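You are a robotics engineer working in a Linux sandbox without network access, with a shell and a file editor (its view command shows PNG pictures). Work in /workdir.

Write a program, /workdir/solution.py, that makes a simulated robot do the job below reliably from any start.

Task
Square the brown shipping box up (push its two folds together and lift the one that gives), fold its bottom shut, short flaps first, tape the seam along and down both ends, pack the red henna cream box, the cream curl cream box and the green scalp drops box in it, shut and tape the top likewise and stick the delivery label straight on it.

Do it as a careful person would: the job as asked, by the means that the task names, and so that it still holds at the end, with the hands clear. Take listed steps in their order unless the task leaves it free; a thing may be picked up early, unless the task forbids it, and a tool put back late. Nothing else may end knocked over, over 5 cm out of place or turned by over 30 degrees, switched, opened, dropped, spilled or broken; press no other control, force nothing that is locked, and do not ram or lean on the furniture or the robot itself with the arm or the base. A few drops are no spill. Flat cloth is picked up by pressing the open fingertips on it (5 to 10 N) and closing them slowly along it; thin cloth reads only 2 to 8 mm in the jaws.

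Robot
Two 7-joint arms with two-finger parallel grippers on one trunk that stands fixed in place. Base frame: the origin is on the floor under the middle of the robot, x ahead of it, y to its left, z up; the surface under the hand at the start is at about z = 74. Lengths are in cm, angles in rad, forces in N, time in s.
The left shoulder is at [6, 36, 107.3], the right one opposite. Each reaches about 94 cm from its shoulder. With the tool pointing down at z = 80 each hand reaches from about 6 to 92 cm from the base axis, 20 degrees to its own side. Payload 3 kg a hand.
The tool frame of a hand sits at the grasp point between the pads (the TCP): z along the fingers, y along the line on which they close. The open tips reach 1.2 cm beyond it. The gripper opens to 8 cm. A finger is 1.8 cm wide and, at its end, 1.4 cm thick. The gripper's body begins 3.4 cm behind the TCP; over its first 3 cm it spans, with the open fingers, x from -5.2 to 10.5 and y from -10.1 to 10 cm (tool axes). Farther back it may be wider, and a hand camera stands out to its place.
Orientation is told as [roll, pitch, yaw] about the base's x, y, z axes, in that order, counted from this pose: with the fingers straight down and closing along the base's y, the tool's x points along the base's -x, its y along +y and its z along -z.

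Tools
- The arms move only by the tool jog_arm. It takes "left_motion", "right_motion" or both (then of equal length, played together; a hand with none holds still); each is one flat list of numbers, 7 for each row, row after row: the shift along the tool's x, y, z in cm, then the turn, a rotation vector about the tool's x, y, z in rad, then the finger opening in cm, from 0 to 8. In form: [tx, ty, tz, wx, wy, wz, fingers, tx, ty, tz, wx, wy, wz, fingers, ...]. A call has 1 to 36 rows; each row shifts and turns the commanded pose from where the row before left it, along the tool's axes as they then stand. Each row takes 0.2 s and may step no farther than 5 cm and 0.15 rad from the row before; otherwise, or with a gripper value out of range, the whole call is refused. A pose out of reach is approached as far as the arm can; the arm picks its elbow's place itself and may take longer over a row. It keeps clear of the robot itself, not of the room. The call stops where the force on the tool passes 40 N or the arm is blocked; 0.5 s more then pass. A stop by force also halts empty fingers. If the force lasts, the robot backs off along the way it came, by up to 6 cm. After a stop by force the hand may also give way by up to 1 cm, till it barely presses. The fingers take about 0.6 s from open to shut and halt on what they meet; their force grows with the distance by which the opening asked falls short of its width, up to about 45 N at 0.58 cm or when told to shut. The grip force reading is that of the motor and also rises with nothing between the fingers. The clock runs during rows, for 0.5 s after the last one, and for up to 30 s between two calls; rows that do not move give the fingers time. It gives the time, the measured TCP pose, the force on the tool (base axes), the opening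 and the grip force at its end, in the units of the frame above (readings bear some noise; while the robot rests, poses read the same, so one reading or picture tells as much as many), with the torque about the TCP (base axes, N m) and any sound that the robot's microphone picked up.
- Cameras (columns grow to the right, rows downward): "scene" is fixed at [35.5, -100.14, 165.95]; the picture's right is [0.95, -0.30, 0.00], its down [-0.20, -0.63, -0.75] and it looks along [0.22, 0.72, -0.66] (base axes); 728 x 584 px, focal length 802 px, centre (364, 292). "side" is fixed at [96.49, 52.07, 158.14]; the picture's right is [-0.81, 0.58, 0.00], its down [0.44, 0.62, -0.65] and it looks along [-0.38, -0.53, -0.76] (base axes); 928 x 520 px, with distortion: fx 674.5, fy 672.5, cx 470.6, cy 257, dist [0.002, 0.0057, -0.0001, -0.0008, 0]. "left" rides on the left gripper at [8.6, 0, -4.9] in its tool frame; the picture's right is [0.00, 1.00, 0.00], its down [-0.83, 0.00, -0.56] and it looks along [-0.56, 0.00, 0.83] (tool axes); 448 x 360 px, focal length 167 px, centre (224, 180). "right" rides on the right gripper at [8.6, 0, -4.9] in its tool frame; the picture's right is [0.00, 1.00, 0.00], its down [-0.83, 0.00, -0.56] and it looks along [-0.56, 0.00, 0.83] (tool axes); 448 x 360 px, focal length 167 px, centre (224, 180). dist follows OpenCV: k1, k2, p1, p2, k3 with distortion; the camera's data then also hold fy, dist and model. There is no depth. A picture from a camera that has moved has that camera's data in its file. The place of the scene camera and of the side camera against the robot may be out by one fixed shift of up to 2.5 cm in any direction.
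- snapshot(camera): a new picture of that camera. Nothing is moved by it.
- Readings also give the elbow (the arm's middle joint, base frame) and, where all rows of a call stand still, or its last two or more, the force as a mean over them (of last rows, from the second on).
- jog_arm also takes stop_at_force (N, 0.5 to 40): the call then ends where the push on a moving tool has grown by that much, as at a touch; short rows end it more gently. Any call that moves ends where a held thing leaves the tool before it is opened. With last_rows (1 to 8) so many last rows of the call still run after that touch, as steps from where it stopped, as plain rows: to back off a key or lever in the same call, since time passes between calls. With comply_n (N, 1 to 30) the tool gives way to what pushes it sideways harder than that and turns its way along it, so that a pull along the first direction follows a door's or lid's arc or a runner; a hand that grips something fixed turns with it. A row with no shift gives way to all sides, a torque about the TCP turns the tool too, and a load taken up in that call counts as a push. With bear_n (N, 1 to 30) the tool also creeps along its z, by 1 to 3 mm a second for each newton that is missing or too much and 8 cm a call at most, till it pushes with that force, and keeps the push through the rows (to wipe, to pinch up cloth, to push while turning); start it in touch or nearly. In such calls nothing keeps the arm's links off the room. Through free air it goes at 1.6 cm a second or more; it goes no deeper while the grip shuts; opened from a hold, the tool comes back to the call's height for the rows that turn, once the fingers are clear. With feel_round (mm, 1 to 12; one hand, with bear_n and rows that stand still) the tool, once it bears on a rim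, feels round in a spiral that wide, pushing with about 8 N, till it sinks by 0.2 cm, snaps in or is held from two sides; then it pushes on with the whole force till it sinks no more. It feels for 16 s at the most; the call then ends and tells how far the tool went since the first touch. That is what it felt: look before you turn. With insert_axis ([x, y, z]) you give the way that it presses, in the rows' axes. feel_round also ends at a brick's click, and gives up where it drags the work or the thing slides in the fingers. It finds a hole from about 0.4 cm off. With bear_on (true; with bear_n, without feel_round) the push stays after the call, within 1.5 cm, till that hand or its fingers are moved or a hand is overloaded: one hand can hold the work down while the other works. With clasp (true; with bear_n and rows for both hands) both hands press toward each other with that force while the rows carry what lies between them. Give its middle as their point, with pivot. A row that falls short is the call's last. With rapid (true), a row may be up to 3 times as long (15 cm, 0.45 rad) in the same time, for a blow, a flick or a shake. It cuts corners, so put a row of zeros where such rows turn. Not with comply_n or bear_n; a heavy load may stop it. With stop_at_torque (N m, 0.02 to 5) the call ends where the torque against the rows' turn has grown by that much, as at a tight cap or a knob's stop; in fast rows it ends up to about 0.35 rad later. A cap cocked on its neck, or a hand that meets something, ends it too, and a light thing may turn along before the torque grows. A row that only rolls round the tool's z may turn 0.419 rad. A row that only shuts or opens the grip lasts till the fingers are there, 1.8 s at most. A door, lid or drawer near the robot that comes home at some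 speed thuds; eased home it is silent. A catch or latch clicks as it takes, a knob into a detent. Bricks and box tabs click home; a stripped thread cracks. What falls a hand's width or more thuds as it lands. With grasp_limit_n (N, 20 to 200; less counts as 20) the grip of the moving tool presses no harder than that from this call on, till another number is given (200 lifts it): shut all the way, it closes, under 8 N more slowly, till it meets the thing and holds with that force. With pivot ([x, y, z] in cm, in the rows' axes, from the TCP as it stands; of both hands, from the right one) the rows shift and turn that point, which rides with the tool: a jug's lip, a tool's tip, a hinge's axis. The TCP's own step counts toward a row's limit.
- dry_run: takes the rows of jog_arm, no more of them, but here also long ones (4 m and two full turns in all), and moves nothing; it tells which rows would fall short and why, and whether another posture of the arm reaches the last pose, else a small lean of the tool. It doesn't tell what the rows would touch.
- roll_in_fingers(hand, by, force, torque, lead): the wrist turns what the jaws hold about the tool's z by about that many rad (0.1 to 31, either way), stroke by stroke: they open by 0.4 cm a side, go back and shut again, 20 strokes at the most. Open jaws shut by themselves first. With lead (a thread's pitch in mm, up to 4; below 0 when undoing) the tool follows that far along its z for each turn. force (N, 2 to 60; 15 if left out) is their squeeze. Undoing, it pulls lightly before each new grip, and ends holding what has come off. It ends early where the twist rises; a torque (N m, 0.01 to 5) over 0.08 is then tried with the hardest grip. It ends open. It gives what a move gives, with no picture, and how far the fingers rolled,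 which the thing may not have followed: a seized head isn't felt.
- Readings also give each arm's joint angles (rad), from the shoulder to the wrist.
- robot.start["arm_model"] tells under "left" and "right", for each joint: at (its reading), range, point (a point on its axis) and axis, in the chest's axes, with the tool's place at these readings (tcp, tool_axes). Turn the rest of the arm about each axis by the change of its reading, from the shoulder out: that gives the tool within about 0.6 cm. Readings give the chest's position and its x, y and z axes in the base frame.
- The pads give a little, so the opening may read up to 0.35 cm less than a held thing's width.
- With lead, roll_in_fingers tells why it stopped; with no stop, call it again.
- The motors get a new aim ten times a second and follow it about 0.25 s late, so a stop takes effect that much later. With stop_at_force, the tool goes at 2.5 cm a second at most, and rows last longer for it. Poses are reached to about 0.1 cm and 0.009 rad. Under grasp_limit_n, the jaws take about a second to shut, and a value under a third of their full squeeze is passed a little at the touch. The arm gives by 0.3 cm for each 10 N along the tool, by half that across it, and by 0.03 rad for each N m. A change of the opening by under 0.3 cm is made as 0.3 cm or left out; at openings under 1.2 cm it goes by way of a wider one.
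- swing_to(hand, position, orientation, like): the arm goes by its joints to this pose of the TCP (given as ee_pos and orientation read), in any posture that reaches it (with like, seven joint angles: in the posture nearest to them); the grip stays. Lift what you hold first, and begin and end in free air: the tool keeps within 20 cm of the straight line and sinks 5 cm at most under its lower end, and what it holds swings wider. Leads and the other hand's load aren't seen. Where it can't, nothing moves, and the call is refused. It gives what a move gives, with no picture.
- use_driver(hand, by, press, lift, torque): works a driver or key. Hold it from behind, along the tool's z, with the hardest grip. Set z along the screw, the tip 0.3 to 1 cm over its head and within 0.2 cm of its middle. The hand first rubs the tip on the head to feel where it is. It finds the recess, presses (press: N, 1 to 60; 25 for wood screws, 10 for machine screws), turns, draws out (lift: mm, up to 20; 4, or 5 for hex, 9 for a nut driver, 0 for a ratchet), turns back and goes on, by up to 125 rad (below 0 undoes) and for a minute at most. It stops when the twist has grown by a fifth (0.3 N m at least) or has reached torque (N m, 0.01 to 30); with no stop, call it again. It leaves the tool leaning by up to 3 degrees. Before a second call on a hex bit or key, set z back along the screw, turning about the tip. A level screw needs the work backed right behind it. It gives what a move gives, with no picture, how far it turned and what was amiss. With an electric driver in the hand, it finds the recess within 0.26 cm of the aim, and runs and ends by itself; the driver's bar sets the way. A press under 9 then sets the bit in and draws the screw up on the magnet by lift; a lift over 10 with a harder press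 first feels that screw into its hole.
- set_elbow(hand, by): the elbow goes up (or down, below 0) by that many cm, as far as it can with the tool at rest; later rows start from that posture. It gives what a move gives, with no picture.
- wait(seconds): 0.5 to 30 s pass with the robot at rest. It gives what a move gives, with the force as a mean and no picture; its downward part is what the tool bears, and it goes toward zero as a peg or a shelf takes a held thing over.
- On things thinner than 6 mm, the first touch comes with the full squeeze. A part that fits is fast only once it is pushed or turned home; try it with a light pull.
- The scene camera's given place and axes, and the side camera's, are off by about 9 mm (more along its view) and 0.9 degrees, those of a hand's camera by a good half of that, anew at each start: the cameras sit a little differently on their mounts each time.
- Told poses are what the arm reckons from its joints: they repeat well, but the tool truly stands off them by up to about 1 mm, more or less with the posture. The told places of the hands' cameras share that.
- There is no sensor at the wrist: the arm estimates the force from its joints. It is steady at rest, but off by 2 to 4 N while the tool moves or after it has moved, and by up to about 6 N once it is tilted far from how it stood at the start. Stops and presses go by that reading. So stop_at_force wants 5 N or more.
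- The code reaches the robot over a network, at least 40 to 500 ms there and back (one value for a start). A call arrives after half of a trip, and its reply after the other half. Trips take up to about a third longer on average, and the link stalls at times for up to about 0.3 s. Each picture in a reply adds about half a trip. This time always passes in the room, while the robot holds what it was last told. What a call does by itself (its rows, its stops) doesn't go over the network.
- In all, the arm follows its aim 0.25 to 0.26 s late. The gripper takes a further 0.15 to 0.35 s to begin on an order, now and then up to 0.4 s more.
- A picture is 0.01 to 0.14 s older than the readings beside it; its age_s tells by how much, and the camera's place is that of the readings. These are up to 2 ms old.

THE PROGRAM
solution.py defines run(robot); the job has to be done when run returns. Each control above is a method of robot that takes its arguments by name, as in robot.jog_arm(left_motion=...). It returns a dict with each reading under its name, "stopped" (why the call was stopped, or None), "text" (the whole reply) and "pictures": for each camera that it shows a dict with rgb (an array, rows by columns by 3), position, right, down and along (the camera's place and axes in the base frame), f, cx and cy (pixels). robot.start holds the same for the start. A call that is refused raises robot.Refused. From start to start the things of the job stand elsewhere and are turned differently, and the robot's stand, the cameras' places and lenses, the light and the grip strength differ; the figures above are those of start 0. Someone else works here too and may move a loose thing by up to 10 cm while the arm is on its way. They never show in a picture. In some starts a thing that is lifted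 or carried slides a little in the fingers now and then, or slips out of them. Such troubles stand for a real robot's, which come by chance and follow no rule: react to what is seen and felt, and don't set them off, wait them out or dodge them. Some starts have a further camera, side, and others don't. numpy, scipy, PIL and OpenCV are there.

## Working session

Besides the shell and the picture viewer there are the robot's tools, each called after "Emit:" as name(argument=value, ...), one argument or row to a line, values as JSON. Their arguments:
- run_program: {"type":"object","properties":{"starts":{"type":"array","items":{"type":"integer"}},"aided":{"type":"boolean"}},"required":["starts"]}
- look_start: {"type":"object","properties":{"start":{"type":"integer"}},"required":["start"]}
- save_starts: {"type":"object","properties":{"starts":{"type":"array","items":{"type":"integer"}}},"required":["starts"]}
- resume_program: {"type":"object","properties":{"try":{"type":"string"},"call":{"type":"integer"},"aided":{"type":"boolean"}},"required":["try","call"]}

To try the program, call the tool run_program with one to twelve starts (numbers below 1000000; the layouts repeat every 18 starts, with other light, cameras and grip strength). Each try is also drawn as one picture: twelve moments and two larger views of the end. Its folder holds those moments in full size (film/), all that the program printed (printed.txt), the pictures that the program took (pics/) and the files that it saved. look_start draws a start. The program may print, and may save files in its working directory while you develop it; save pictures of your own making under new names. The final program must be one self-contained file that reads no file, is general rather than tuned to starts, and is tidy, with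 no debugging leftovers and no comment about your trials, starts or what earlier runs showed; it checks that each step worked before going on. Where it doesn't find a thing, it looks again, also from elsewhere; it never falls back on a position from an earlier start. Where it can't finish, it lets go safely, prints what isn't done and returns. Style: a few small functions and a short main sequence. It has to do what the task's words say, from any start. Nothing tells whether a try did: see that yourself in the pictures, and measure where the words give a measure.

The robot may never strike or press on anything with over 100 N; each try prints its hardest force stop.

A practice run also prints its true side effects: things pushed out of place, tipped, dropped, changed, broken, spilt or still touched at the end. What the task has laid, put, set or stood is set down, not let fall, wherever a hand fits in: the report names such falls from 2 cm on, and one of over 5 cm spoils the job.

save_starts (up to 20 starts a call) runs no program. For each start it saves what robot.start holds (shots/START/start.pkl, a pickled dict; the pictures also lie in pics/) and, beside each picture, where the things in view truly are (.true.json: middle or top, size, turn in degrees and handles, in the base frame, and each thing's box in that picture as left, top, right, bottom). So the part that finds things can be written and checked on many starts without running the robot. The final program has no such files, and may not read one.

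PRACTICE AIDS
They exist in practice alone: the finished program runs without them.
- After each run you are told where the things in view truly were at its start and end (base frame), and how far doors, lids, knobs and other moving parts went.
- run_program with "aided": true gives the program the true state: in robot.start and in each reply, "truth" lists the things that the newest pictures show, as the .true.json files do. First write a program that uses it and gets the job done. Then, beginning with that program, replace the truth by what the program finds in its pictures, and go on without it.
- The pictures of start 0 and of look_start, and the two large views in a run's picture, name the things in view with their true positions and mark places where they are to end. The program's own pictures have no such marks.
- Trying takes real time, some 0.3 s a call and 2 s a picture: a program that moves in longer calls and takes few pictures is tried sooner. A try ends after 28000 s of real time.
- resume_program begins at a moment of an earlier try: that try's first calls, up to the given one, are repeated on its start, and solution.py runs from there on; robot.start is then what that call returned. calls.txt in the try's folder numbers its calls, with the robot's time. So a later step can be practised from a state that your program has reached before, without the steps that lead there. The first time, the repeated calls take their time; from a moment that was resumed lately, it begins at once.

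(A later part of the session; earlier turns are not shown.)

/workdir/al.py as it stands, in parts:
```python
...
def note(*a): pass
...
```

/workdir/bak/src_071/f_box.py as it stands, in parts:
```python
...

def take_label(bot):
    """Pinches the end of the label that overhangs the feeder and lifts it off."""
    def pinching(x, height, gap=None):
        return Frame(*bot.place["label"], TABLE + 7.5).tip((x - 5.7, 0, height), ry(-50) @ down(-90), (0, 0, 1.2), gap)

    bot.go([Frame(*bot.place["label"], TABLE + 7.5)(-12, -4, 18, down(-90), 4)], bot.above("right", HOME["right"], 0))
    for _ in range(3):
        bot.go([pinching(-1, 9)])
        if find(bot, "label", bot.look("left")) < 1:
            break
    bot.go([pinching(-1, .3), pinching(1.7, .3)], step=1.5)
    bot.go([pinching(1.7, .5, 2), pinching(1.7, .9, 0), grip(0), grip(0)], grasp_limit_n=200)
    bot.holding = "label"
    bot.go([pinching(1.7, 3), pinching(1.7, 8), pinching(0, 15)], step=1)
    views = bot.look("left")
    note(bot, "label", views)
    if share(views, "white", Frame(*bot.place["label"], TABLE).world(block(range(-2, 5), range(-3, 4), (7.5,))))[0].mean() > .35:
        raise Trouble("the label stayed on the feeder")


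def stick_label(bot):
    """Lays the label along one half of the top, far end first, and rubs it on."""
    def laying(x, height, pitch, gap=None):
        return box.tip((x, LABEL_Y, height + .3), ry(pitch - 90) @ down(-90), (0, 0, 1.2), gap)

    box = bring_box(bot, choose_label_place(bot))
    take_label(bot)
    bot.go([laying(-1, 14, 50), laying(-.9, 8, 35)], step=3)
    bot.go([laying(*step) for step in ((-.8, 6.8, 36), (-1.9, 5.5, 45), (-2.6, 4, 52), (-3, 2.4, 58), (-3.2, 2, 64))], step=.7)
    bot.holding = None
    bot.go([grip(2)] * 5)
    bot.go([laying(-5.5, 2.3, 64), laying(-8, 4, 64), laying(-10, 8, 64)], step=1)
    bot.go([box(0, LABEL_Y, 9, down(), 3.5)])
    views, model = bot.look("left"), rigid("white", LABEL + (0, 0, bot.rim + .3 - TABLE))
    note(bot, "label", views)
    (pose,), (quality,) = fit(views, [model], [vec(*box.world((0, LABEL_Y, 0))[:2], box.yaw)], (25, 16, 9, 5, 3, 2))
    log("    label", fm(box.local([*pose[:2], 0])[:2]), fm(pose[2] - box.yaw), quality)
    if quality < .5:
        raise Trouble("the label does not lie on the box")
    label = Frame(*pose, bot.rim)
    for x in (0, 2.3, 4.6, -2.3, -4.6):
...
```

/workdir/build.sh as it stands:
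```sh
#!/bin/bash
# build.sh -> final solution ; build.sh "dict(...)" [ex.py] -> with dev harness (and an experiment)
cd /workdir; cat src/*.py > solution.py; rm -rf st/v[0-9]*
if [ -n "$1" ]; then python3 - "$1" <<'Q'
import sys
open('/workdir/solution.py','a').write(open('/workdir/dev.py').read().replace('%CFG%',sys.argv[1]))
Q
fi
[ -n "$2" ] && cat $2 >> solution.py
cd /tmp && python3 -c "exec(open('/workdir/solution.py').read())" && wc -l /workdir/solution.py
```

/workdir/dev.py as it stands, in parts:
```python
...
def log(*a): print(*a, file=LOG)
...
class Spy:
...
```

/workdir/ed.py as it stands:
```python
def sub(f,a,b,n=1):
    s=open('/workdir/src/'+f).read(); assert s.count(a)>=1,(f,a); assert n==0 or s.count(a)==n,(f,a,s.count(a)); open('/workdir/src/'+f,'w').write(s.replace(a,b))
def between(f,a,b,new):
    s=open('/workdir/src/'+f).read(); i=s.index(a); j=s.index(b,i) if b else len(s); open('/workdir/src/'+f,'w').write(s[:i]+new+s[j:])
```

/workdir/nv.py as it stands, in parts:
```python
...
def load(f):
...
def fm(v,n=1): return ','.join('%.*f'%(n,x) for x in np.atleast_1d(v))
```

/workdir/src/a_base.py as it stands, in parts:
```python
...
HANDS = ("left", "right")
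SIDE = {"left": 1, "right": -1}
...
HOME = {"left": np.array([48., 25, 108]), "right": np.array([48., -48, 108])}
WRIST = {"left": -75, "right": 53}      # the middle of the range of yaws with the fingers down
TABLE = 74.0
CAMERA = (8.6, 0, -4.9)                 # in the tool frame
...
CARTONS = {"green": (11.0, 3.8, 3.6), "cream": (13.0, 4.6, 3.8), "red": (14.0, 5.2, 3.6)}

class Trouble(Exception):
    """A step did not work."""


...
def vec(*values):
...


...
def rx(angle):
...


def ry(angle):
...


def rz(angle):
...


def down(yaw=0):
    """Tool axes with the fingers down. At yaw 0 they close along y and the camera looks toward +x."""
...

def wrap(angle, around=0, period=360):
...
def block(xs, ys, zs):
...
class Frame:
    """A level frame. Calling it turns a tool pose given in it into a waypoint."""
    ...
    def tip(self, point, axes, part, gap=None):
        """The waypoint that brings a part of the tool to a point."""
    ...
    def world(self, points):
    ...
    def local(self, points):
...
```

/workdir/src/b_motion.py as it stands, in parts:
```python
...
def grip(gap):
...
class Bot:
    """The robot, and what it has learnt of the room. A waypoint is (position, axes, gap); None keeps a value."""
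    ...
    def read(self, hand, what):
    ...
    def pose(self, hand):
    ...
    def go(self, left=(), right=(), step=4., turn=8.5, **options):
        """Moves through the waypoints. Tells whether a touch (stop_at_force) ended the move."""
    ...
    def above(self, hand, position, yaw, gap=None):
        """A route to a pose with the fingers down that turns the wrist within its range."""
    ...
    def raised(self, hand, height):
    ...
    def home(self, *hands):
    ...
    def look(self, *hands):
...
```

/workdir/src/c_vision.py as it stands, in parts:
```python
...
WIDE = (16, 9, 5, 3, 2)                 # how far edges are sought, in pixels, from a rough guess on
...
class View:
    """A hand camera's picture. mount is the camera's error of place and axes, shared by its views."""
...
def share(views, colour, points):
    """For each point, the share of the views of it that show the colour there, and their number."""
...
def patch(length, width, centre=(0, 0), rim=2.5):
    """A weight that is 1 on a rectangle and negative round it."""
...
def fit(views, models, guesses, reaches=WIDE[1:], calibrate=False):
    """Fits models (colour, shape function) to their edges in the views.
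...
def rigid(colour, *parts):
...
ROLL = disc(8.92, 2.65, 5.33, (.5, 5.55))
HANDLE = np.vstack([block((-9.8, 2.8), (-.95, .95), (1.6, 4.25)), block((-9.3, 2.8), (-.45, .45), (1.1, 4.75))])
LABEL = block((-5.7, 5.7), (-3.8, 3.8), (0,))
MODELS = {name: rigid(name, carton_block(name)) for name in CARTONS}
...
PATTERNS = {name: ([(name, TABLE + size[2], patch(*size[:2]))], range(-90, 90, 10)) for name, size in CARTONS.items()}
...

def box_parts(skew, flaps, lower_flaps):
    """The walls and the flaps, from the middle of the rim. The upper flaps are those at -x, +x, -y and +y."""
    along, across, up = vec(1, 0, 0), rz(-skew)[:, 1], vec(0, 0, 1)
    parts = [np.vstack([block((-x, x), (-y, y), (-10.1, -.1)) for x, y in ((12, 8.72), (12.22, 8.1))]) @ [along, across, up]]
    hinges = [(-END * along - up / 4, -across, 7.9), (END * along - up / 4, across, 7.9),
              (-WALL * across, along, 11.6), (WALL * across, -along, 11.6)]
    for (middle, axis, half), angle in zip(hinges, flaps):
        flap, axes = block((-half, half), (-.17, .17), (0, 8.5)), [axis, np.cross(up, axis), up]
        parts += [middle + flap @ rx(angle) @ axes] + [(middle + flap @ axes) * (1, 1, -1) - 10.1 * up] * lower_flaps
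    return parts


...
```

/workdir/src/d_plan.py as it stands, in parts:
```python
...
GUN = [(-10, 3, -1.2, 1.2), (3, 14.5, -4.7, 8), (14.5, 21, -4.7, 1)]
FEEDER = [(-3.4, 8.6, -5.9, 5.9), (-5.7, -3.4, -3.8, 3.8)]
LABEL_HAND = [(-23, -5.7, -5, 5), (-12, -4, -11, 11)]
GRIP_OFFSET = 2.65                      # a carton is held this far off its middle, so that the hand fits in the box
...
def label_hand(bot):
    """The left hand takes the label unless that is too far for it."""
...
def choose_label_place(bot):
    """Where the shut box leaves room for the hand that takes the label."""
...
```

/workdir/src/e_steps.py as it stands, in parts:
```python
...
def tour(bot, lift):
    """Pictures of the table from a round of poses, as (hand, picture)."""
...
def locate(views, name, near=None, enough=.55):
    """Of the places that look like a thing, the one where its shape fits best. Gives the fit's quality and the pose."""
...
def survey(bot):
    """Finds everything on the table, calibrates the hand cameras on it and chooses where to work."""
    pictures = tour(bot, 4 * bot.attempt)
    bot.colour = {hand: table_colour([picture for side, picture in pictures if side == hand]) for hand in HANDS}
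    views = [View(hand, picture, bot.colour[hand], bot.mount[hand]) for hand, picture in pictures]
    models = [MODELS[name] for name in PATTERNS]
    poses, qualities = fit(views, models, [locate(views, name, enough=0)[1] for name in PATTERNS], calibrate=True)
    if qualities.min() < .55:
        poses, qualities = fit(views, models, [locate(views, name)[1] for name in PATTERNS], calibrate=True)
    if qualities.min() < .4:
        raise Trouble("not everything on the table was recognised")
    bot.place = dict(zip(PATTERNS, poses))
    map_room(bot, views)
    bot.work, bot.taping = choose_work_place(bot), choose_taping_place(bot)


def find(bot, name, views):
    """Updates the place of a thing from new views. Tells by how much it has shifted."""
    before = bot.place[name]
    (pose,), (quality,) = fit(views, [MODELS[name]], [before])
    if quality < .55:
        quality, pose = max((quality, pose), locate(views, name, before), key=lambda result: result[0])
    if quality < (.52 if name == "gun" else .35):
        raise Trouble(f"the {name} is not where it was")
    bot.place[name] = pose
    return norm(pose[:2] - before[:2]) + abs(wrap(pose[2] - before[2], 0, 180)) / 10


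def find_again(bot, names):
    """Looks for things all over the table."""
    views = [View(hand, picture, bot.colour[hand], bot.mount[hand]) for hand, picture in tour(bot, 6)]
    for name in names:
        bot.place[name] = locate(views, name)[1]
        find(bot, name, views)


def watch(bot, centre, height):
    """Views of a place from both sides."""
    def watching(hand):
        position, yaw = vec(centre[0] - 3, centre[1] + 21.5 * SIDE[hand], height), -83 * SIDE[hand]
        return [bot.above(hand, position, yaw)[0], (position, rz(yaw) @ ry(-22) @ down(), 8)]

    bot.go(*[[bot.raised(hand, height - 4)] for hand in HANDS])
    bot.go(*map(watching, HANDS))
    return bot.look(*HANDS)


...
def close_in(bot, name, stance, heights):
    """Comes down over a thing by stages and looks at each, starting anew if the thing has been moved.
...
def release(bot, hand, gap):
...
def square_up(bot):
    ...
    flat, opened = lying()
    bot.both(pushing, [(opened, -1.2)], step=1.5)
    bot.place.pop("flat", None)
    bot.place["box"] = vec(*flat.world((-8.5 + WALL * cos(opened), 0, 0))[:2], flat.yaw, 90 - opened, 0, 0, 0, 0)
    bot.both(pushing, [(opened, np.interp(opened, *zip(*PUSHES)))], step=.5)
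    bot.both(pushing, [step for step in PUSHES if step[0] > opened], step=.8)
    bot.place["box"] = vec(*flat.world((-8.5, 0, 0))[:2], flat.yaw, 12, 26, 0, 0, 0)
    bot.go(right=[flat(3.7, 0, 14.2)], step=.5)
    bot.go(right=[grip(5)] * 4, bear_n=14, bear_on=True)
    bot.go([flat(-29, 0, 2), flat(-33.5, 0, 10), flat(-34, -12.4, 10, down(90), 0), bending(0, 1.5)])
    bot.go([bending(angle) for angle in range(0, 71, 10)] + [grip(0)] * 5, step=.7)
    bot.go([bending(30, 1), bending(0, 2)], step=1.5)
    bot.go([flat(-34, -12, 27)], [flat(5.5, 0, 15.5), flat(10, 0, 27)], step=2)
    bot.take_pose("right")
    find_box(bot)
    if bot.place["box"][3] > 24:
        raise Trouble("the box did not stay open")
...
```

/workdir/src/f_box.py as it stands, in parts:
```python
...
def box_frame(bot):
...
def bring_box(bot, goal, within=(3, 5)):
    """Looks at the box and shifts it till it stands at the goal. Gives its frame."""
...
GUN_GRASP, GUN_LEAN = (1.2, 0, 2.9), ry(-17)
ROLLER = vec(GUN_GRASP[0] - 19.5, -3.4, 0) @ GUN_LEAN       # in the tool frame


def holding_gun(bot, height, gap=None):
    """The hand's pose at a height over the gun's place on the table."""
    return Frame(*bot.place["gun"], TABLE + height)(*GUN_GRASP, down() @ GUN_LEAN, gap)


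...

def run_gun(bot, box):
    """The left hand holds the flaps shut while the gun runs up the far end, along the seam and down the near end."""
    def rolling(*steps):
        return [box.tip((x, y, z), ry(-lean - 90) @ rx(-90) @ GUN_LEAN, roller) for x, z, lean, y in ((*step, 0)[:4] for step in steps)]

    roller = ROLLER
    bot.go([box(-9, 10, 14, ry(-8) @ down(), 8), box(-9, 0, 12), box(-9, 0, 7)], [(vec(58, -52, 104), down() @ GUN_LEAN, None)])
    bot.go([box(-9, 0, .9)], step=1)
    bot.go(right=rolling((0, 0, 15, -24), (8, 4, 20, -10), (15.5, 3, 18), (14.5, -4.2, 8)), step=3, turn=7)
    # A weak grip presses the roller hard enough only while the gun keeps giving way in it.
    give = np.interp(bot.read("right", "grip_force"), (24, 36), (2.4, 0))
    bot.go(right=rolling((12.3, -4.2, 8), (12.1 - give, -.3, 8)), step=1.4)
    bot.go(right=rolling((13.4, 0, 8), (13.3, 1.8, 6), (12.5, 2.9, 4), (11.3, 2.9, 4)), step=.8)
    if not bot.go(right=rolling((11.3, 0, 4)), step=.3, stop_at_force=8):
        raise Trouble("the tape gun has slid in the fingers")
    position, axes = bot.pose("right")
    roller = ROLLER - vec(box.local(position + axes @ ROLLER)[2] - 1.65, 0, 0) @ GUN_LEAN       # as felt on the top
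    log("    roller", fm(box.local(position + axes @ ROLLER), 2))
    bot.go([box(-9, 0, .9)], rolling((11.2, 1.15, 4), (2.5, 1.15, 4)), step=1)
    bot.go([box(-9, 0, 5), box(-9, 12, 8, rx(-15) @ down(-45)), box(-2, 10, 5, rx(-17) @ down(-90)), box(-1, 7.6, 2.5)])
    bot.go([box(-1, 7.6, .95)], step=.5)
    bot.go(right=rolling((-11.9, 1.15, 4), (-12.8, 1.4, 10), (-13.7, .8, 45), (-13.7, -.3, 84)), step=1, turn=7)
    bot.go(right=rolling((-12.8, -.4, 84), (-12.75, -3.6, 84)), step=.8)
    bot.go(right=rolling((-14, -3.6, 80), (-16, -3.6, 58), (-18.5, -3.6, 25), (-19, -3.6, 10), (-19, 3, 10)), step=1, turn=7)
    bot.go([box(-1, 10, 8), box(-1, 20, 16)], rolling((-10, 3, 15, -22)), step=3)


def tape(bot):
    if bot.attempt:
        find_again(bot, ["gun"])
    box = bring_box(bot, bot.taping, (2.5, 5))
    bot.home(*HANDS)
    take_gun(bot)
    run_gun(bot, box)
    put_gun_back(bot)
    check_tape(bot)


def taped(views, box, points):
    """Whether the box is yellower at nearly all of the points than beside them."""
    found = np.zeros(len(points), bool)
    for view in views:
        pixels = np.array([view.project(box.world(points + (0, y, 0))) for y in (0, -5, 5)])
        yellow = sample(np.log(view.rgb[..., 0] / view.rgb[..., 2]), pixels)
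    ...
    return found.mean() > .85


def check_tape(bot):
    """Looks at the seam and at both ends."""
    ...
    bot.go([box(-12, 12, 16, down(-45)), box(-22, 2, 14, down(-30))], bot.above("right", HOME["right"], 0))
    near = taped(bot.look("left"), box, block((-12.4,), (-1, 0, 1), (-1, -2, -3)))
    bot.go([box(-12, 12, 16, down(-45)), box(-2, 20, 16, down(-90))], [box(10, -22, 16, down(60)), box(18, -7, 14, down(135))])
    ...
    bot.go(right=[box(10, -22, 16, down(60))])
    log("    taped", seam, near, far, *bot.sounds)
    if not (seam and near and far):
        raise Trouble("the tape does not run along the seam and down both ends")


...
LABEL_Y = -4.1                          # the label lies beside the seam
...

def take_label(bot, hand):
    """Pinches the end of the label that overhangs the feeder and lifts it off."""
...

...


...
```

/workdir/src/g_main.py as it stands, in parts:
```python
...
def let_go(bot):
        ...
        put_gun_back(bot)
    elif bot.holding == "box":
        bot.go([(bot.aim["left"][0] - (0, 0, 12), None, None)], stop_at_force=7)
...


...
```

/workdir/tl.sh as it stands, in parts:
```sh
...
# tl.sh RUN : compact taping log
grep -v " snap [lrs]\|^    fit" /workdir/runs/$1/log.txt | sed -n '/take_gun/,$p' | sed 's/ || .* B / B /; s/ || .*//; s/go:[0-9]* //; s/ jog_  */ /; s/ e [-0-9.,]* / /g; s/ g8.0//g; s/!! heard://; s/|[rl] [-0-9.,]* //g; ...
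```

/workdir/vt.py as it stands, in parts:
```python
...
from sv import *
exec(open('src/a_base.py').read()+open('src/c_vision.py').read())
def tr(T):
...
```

View /workdir/v/a.png

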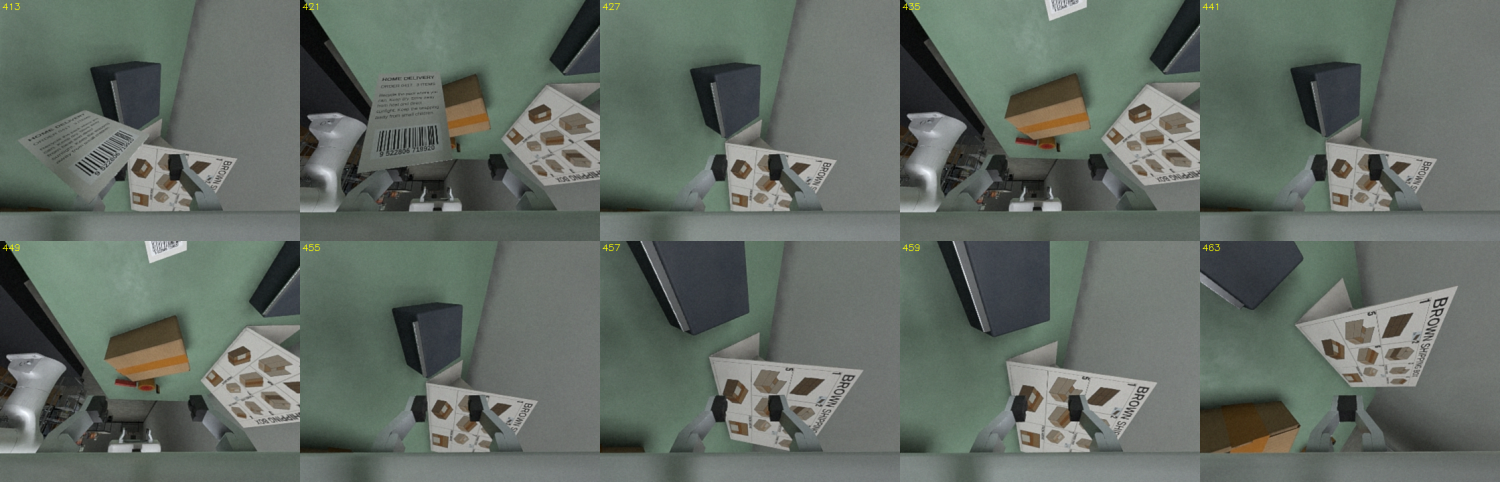

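```bash
cd /workdir; cat > t.py <<'E'
exec(open('ed.py').read())
sub('e_steps.py','bear_n=14, bear_on=True','bear_n=22, bear_on=True')
sub('e_steps.py','if quality < (.52 if name == "gun" else .35):','if quality < (.35 if name in ("flat", *CARTONS) else .8 if name == "label" else .5):')
sub('d_plan.py','LABEL_HAND = [(-23, -5.7, -5, 5), (-12, -4, -11, 11)]','LABEL_HAND = [(-21, -5.7, -5, 5), (-12, -4, -11, 11)]')
between('f_box.py','def take_label(bot, hand):',None,'''def take_label(bot):
    """Pinches the end of the label that overhangs the feeder, rising as the jaws bend it up, and lifts it off."""
    def pinching(x, height, gap=None, lean=42):
        return Frame(*bot.place["label"], TABLE + 7.5).tip((x - 5.7, 0, height), ry(-lean) @ down(-90 * SIDE[hand]), (0, 0, 1.2), gap)

    hand = label_hand(bot)
    bot.home(*HANDS)
    bot.go(**{hand: [pinching(-9, 17, 3.4, 25)]})
    for _ in range(3):
        bot.go(**{hand: [pinching(-1, 9)]})
        if find(bot, "label", bot.look(hand)) < 1:
            break
    bot.go(**{hand: [pinching(-1, .3), pinching(1.9, .3)]}, step=1.2)
    bot.go(**{hand: [grip(1.8), grip(1.8), pinching(2.1, 2), grip(1.8)]}, step=.6)
    bot.holding = "label"
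    bot.go(**{hand: [grip(0)] * 3}, grasp_limit_n=200)
    bot.go(**{hand: [pinching(2.1, 4), pinching(2.1, 8), pinching(-2, 15, lean=50)]}, step=1)
    views = bot.look(hand)
    note(bot, "label", views)
    if share(views, "white", Frame(*bot.place["label"], TABLE).world(block(range(-2, 5), range(-3, 4), (7.5,))))[0].mean() > .35:
        bot.holding = None
        raise Trouble("the label stayed on the feeder")


def lay_label(bot):
    """Lays the label along one half of the top, far end first."""
    def laying(x, height, pitch, gap=None):
        return box_frame(bot).tip((x, LABEL_Y, height + .3), ry(pitch - 90) @ down(-90 * SIDE[hand]), (0, 0, 1.2), gap)

    hand = label_hand(bot)
    bot.go(**{hand: [bot.raised(hand, TABLE + 23), laying(-1, 14, 50), laying(-.9, 8, 35)]}, step=3)
    bot.go(**{hand: [laying(-.8, 6.8, 36), laying(-1.9, 5.5, 45), laying(-2.6, 4, 52), laying(-3, 2.4, 58), laying(-3.2, 2, 64)]}, step=.7)
    del bot.place["label"]
    release(bot, hand, 2)
    bot.go(**{hand: [grip(2), grip(2), laying(-5.5, 2.3, 64), laying(-8, 4, 64), laying(-10, 8, 64), laying(-8, 14, 90)]}, step=1.2)


def stick_label(bot):
    """Puts the label on the box, looks where it lies and presses it on."""
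    if "label" in bot.place:
        bring_box(bot, choose_label_place(bot))
        take_label(bot)
        lay_label(bot)
    bot.home(*HANDS)
    box = box_frame(bot)
    bot.go([box(0, LABEL_Y, 15, down(), 3.5), box(0, LABEL_Y, 9)])
    views, model = bot.look("left"), rigid("white", LABEL + (0, 0, bot.rim + .3 - TABLE))
    note(bot, "label", views)
    (pose,), (quality,) = fit(views, [model], [vec(*box.world((0, LABEL_Y, 0))[:2], box.yaw)], (25, *WIDE))
    log("    label", fm(box.local([*pose[:2], 0])[:2]), fm(pose[2] - box.yaw), quality)
    if quality < .5:
        raise Trouble("the label does not lie on the box")
    label = Frame(*pose, bot.rim)
    for x in (0, 2.3, 4.6, -2.3, -4.6):
        bot.go([label(x, 0, 2.3)])
        bot.go([label(x, 0, .3)], stop_at_force=7)
        bot.go([label(x, 0, 2.8)])
    if abs(label.yaw - box.yaw) > 6:
        raise Trouble("the label is not straight")
''')
sub('g_main.py','''    elif bot.holding == "box":''','''    elif bot.holding == "label":
        lay_label(bot)
    elif bot.holding == "box":''')

# the gun's rest poses
sub('c_vision.py','''

def box_parts(skew''','''
# How a tape gun that has fallen may lie: its roll, its pitch and the height of its handle. Each is a quarter turn from the next.
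RESTS = {"gun on its front": (90, 7, 2.2), "gun upside down": (180, 0, 2.8), "gun on its back": (270, 21.5, 4.5), "fallen gun": (0, 0, 2.9)}


def resting(rest, points):
    roll, pitch, height = RESTS[rest]
    return (points - (0, 0, 2.9)) @ (ry(-pitch) @ rx(roll)).T + (0, 0, height)


MODELS |= {rest: rigid("red", resting(rest, ROLL), resting(rest, HANDLE)) for rest in RESTS}
PATTERNS |= {rest: ([PATTERNS["gun"][0][0], ("tape", TABLE + 5, patch(11, 9, resting(rest, ROLL).mean(0)[:2], 0))], range(-180, 180, 8))
             for rest in RESTS}


def box_parts(skew''')
sub('e_steps.py','for name in PATTERNS','for name in THINGS',0)
sub('e_steps.py','dict(zip(PATTERNS, poses))','dict(zip(THINGS, poses))')
sub('a_base.py','''

class Trouble''','''THINGS = (*CARTONS, "flat", "label", "gun")


class Trouble''')
between('e_steps.py','def find_again(bot, names):','def watch(','''def look_around(bot):
    return [View(hand, picture, bot.colour[hand], bot.mount[hand]) for hand, picture in tour(bot, 6)]


def find_again(bot, names):
    """Looks for things all over the table."""
    views = look_around(bot)
    for name in names:
        bot.place[name] = locate(views, name)[1]
        find(bot, name, views)


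''')
E
python3 t.py; sed -n 20,30p src/a_base.py | head -12; cat > t.py <<'E'
exec(open('nv.py').read())
import json
def tourviews(run,lo,hi):
    d=load(f'runs/{run}/n015_survey.pkl'); col={v[0]:(v[2],v[3]) for v in d['views']}; V=[]
    for f in sorted(glob.glob(f'runs/{run}/pics/*.png')):
        n,h=f.split('/')[-1][:-4].split('_')
        if lo<=int(n)<=hi and h in HANDS:
            c=json.load(open(f[:-3]+'json')); c['rgb']=cv2.imread(f)[...,::-1]; A=np.c_[c['right'],c['down'],c['along']]
            c['fingertips']=vec(*c['position'])+A@((vec(1,0,1.2)-CAMERA)@np.array([[0,1,0],[-.83,0,-.56],[-.56,0,.83]]).T); V.append(View(h,c,*col[h]))
    return V
if __name__=='__main__':
  for run,lo,hi in (('072_start31',198,217),('072_start31',219,238),('072_start42',226,246),('072_start42',1,20),('072_start38',1,20)):
    V=tourviews(run,lo,hi); print(run,len(V))
    for r in RESTS: q,p=locate(V,r,enough=.7); print('   ',r,'%.2f'%q,fm(p))
E
cp t.py tv.py; python3 t.py
```

```text
WRIST = {"left": -75, "right": 53}      # the middle of the range of yaws with the fingers down
TABLE = 74.0
CAMERA = (8.6, 0, -4.9)                 # in the tool frame
END, WALL = 12.2, 8.68                  # from the middle of the box to its end walls and long walls
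UPRIGHT, ON_FLAPS = 84.25, 92.65        # the height of the box's rim
CARTONS = {"green": (11.0, 3.8, 3.6), "cream": (13.0, 4.6, 3.8), "red": (14.0, 5.2, 3.6)}
THINGS = (*CARTONS, "flat", "label", "gun")


class Trouble(Exception):
    """A step did not work."""
072_start31 10
    gun on its front 0.22 80.7,-43.3,-141.7
    gun upside down 0.32 88.0,-35.2,46.3
    gun on its back 0.40 80.2,-41.5,-153.2
    fallen gun 0.28 89.4,-35.4,32.8
072_start31 10
    gun on its front 0.23 85.6,-38.5,36.6
    gun upside down 0.31 87.9,-35.5,44.8
    gun on its back 0.45 80.2,-41.3,-153.8
    fallen gun 0.29 89.3,-35.5,32.3
072_start42 10
    gun on its front 0.19 78.0,-32.5,-150.5
    gun upside down 0.36 79.1,-33.2,-136.8
    gun on its back 0.20 78.3,-31.8,-151.6
    fallen gun 0.48 77.7,-31.0,-154.6
072_start42 10
    gun on its front 0.38 67.0,-61.7,56.4
    gun upside down 0.44 82.1,-61.0,161.2
    gun on its back 0.60 66.9,-62.3,53.1
    fallen gun 0.68 68.0,-63.1,32.4
072_start38 10
    gun on its front 0.17 40.8,-47.6,165.9
    gun upside down 0.23 41.3,-46.9,161.2
    gun on its back 0.19 48.1,-48.1,-6.3
    fallen gun 0.37 48.6,-48.7,-14.4
```

```bash
cd /workdir; cat > t.py <<'E'
exec(open('ed.py').read())
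sub('c_vision.py','''RESTS = {"gun on its front": (90, 7, 2.2), "gun upside down"''','''RESTS = {"gun upside down"''')
between('f_box.py','def holding_gun(','def run_gun(','''def holding_gun(bot, height, gap=None, rest="gun"):
    """The hand's pose at a height over the gun's place on the table."""
    _, pitch, level = RESTS.get(rest, (0, 0, GUN_GRASP[2]))
    return Frame(*bot.place[rest], TABLE + level + height)(*ry(-pitch) @ (GUN_GRASP[0], 0, 0), ry(-pitch / 2) @ down() @ GUN_LEAN, gap)


def take_gun(bot, rest="gun"):
    """Grips the gun's handle from above and lifts it to beside the box."""
    width, hover = 3.6 if rest == "gun on its back" else 2.1, (22, 13) if rest == "gun" else (27, 14)
    close_in(bot, rest, lambda: {"right": (holding_gun(bot, 0, None, rest)[0], wrap(bot.place[rest][2], WRIST["right"]), 6)}, hover)
    bot.go(right=[holding_gun(bot, 12, width + 2.4, rest)])
    if bot.go(right=[holding_gun(bot, 0, None, rest)], stop_at_force=8):
        raise Trouble("the fingers did not pass the tape gun's handle")
    bot.go(right=[grip(0)] * 3, grasp_limit_n=200)
    if abs(bot.read("right", "finger_gap") - width) > .5:
        release(bot, "right", 6)
        raise Trouble("the tape gun was not gripped")
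    bot.holding = "gun"
    bot.go(right=[bot.raised("right", TABLE + (14 if rest == "gun" else 30))], step=2.5)
    bot.go(right=[(position, axes @ GUN_LEAN, None) for position, axes, _ in bot.above("right", GUN_WAY, 0)])


def put_gun_back(bot):
    bot.go(right=[(GUN_WAY, down() @ GUN_LEAN, None), holding_gun(bot, 12)])
    bot.go(right=[holding_gun(bot, 1.5)], step=1)
    bot.go(right=[holding_gun(bot, 0)], stop_at_force=10)
    release(bot, "right", 4.5)
    bot.go(right=[bot.raised("right", TABLE + 22)])


def find_fallen_gun(bot):
    """Looks for the gun all over the table, then from three sides. Tells how it lies."""
    views, pose = look_around(bot), None
    for yaws in ((-50, 50, 150), ()):
        quality, pose, rest = max(((*locate(views, rest, pose, .7), rest) for rest in RESTS), key=lambda result: result[0])
        log("    rest", rest, quality, fm(pose))
        note(bot, "rest", views)
        views = []
        for yaw in yaws:
            bot.go(right=bot.above("right", Frame(*pose, TABLE).world((4, 0, 30)) - rz(yaw) @ (4, 0, 0), yaw))
            views += bot.look("right")
    if quality < .4:
        raise Trouble("the tape gun was not found")
    bot.place[rest] = pose
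    return rest


def restore_gun(bot):
    """Brings the gun back to its place. If it lies the wrong way up, it is first rolled on by quarter turns."""
    for _ in range(4):
        rest = find_fallen_gun(bot)
        if rest == "fallen gun" and norm((bot.place[rest] - bot.place["gun"]) * (1, 1, .2)) < 3:
            return
        take_gun(bot, rest)
        if rest == "fallen gun":
            return put_gun_back(bot)
        rolled = rx(80 if rest == "gun upside down" else 45) @ down() @ GUN_LEAN
        bot.go(right=[(vec(48, -48, TABLE + 20), None, None), (vec(48, -48, TABLE + 13), rolled, None)], step=2.5)
        bot.go(right=[(vec(48, -48, TABLE + 6.5), None, None)], stop_at_force=7)
        release(bot, "right", 8)
        bot.go(right=[(bot.aim["right"][0] - 6 * rolled[:, 2], None, None), (HOME["right"], down(), None)], step=2)
    raise Trouble("the tape gun could not be turned the right way up")


''')
sub('f_box.py','''ROLLER = vec(GUN''','''GUN_WAY = vec(58, -52, 104)                                 # between its place and the box
ROLLER = vec(GUN''')
sub('f_box.py','box(-9, 0, 7)], [(vec(58, -52, 104), down() @ GUN_LEAN, None)])','box(-9, 0, 7)])')
between('f_box.py','def tape(bot):','def taped(','''def tape(bot):
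    if bot.attempt:
        restore_gun(bot)
        if is_taped(bot):
            return
    box = bring_box(bot, bot.taping, (2.5, 5))
    bot.home(*HANDS)
    take_gun(bot)
    run_gun(bot, box)
    put_gun_back(bot)
    if not is_taped(bot):
        raise Trouble("the tape does not run along the seam and down both ends")


''')
sub('f_box.py','def taped(views','def shows_tape(views')
sub('f_box.py',' taped(views',' shows_tape(views'); sub('f_box.py',' taped(bot.look',' shows_tape(bot.look',2)
sub('f_box.py','def check_tape(bot):','def is_taped(bot):')
sub('f_box.py','''    seam = bot.place["box"][6:].min() > 78 and shows_tape(views, box, block(range(-11, 12), (0,), (.25,)))
''','''    if bot.place["box"][6:].min() < 78 or not shows_tape(views, box, block(range(-11, 12), (0,), (.25,))):
        return False
''')
sub('f_box.py','''    log("    taped", seam, near, far, *bot.sounds)
    if not (seam and near and far):
        raise Trouble("the tape does not run along the seam and down both ends")
''','''    log("    taped", near, far, *bot.sounds)
    return near and far
''')
sub('c_vision.py','''bot.place[name] = pose''','x',0) if 0 else None
E
python3 t.py; cat > ex.py <<'E'
def resume_from(robot, f):
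    state, n, T = pickle.load(open('/workdir/runs/' + f, 'rb')); bot = BOT[0] = Bot(Spy(robot)); keep = dict(bot.__dict__)
    bot.__dict__.update(state); bot.__dict__.update({k: keep[k] for k in ('robot', 'reply', 'aim')}); TRUTH.update(T); return bot
def run(robot):
    bot = resume_from(robot, '072_start31/state5.pkl'); bot.attempt = 1
    def scene(): bot.robot.snapshot(camera='scene'); g = TRUTH['red tape gun']; log('    GUN', fm(g['centre']), g['yaw'], g.get('tilt'))
    try:
        restore_gun(bot); scene()
        take_gun(bot)
        for k in range(2):
            rolled = rx(-75 if k == 0 else -50) @ down() @ GUN_LEAN
            bot.go(right=[(vec(52, -62, TABLE + 20), None, None), (vec(52, -62, TABLE + 13), rolled, None)], step=2.5)
            bot.go(right=[(vec(52, -62, TABLE + 6.5), None, None)], stop_at_force=7); release(bot, "right", 8)
            bot.go(right=[(bot.aim["right"][0] - 6 * rolled[:, 2], None, None), (HOME["right"], down(), None)], step=2); scene()
            r = find_fallen_gun(bot)
            if r == 'gun upside down' or k: break
            take_gun(bot, r)
        restore_gun(bot); scene()
    except Trouble as e: print(e); log('XX', traceback.format_exc()[-600:]); scene()
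E
./build.sh "dict()" ex.py
```

```text
1459 /workdir/solution.py
```

Emit:
resume_program(
  try="072_start31",
  call=168,
  aided=true,
)

```text
start 31: the program ran to its end; ended at 375 s after 29 calls; force stops 0; side effects: order gun is still touched; picture: runs/077_start31/film.png
truly, at the start (base frame, cm): brown shipping box middle [59.2, -21.8, 74.2], turned -1.0 degrees; red henna cream box middle [48.0, 1.5, 75.8], turned 91.0 degrees; brown shipping box inside top [59.1, -26.3, 82.8], turned -1.0 degrees; cream curl cream box middle [72.3, 10.1, 75.9], turned -93.0 degrees; green scalp drops box middle [49.9, 19.4, 75.8], turned -23.0 degrees; delivery label middle [68.7, -0.5, 81.5], turned -88.0 degrees; brown shipping box left bottom flap middle [55.6, -30.8, 74.9], turned to 0.0 degrees (shut 90.0, open 0.0); brown shipping box front bottom flap middle [59.1, -31.2, 74.2], turned to 0.0 degrees (shut 90.0, open 0.0); brown shipping box left wall middle [55.7, -21.8, 74.9], turned to 2.0 degrees (shut 90.0, open 0.0); brown shipping box left top flap middle [55.8, -12.8, 74.9], turned to 0.0 degrees (shut 90.0, open 0.0); brown shipping box front top flap middle [59.3, -12.5, 74.2], turned to 0.0 degrees (shut 90.0, open 0.0); label feeder middle [71.3, -0.4, 77.7], turned -88.0 degrees; brown shipping box back bottom flap middle [76.1, -31.4, 75.2], turned to 0.0 degrees (shut 90.0, open 0.0); brown shipping box back wall middle [76.2, -22.0, 75.2], turned to 178.0 degrees (shut 90.0, open 0.0); brown shipping box back top flap middle [76.3, -12.7, 75.2], turned to 0.0 degrees (shut 90.0, open 0.0)
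truly, at the end (base frame, cm): brown shipping box middle [60.5, -28.9, 87.6], turned 31.0 degrees; red henna cream box middle [61.1, 19.0, 75.8], turned -30.0 degrees; brown shipping box inside top [56.1, -21.4, 92.1], turned 31.0 degrees; cream curl cream box middle [72.3, 10.1, 75.9], turned -93.0 degrees; green scalp drops box middle [49.9, 19.4, 75.8], turned -23.0 degrees; delivery label middle [68.7, -0.5, 81.5], turned -88.0 degrees; red tape gun middle [82.4, -38.9, 76.7], turned -99.0 degrees; shipping box leaflet middle [100.4, -21.3, 87.3], turned -89.0 degrees; brown shipping box front top flap middle [60.5, -28.8, 78.3], turned to 1.3 degrees (shut 90.0, open 0.0); brown shipping box right top flap middle [66.9, -15.1, 78.7], turned to -0.0 degrees (shut 90.0, open 0.0); brown shipping box right wall middle [66.9, -15.1, 87.6], turned to 87.7 degrees (shut 90.0, open 0.0); brown shipping box back wall middle [52.3, -13.6, 87.6], turned to 92.3 degrees (shut 90.0, open 0.0); brown shipping box back bottom flap middle [54.5, -17.4, 92.7], turned to 90.3 degrees (shut 90.0, open 0.0); brown shipping box right bottom flap middle [63.1, -17.1, 92.2], turned to 91.7 degrees (shut 90.0, open 0.0); brown shipping box front bottom flap middle [58.3, -25.2, 92.7], turned to 90.3 degrees (shut 90.0, open 0.0); label feeder middle [71.3, -0.4, 77.7], turned -88.0 degrees
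truly, parts that move: brown shipping box left bottom flap turns from 90 (shut) to 0 (open) degrees: 0 at the start, 0 to 90.5 on the way, 90.4 at the end; brown shipping box front bottom flap turns from 90 (shut) to 0 (open) degrees: 0 at the start, 0 to 90.3 on the way, 90.3 at the end; brown shipping box left wall turns from 90 (shut) to 0 (open) degrees: 2 at the start, 2 to 87.7 on the way, 87.7 at the end; brown shipping box left top flap turns from 90 (shut) to 0 (open) degrees: 0 at the start, 0 to 0 on the way, 0 at the end; brown shipping box front top flap turns from 90 (shut) to 0 (open) degrees: 0 at the start, 0 to 1.3 on the way, 1.3 at the end; brown shipping box back bottom flap turns from 90 (shut) to 0 (open) degrees: 0 at the start, 0 to 90.3 on the way, 90.3 at the end; brown shipping box back wall turns from 90 (shut) to 0 (open) degrees: 178 at the start, 92.3 to 178 on the way, 92.3 at the end; brown shipping box back top flap turns from 90 (shut) to 0 (open) degrees: 0 at the start, 0 to 1.5 on the way, 1.5 at the end
the fingers did not pass the tape gun's handle
```

```bash
cd /workdir; grep -v " snap \|tour\|find_fallen" runs/077_start31/log.txt | sed 's/||.*//; s/ jog_//; s/ e [-0-9.,]* / /g' | cut -c1-170 | head -70
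```

```text
    fit gun upside down 82.9,-33.8,-91.9 q0.55  t0.1
    fit gun upside down 83.2,-26.7,87.6 q0.29  t0.1
    fit gun upside down 74.0,-49.7,66.5 q0.24  t0.2
    fit gun on its back 81.4,-32.9,-111.9 q0.43  t0.2
    fit gun on its back 82.2,-26.9,99.7 q0.18  t0.2
    fit gun on its back 74.2,-51.2,64.7 q0.16  t0.3
    fit fallen gun 80.5,-33.3,-111.1 q0.41  t0.3
    fit fallen gun 83.1,-26.7,87.5 q0.22  t0.2
    fit fallen gun 80.6,-51.8,79.3 q0.28  t0.3
    rest gun upside down 0.547683923705722 82.9,-33.8,-91.9
    fit gun upside down 83.9,-33.8,-95.0 q0.65  t0.1
    fit gun upside down 84.5,-26.9,85.8 q0.30  t0.1
    fit gun upside down 78.5,-44.4,-94.1 q0.11  t0.1
    fit gun on its back 83.4,-33.0,-106.2 q0.23  t0.1
    fit gun on its back 84.1,-27.1,82.0 q0.11  t0.1
    fit gun on its back 78.1,-40.1,76.7 q0.11  t0.1
    fit fallen gun 84.4,-26.9,85.9 q0.30  t0.0
    fit fallen gun 81.7,-33.2,-113.0 q0.46  t0.1
    fit fallen gun 78.4,-44.3,-96.0 q0.13  t0.1
    rest gun upside down 0.6533864541832669 83.9,-33.8,-95.0
#22 close_in:735  |r 84.5,-40.2,103.9 F 0,0,0 g8.0
#23 close_in:738  |r 83.8,-35.0,103.9 F 1,0,1 g6.0
    fit gun upside down 84.6,-33.7,-95.7 q0.76  t0.0
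#25 close_in:738  |r 84.5,-34.9,91.0 F 0,0,1 g6.0
    fit gun upside down 84.4,-33.6,-95.6 q0.88  t0.0
#27 take_gun:1043  |r 84.2,-34.8,88.9 F 0,0,-1 g4.5
#28 take_gun:1044  |r 84.2,-34.8,80.7 F 1,1,2 g4.5 !! stopped in row 3 (right hand): F changed by as much as was asked
XX Traceback (most recent call last):
  File "solution.py", line 1448, in run
    restore_gun(bot); scene()
    ~~~~~~~~~~~^^^^^
  File "solution.py", line 1086, in restore_gun
    take_gun(bot, rest)
    ~~~~~~~~^^^^^^^^^^^
  File "solution.py", line 1045, in take_gun
    raise Trouble("the fingers did not pass the tape gun's handle")
<run_path>.Trouble: the fingers did not pass the tape gun's handle

    GUN 82.4,-38.9,76.7 -99.0 176
```

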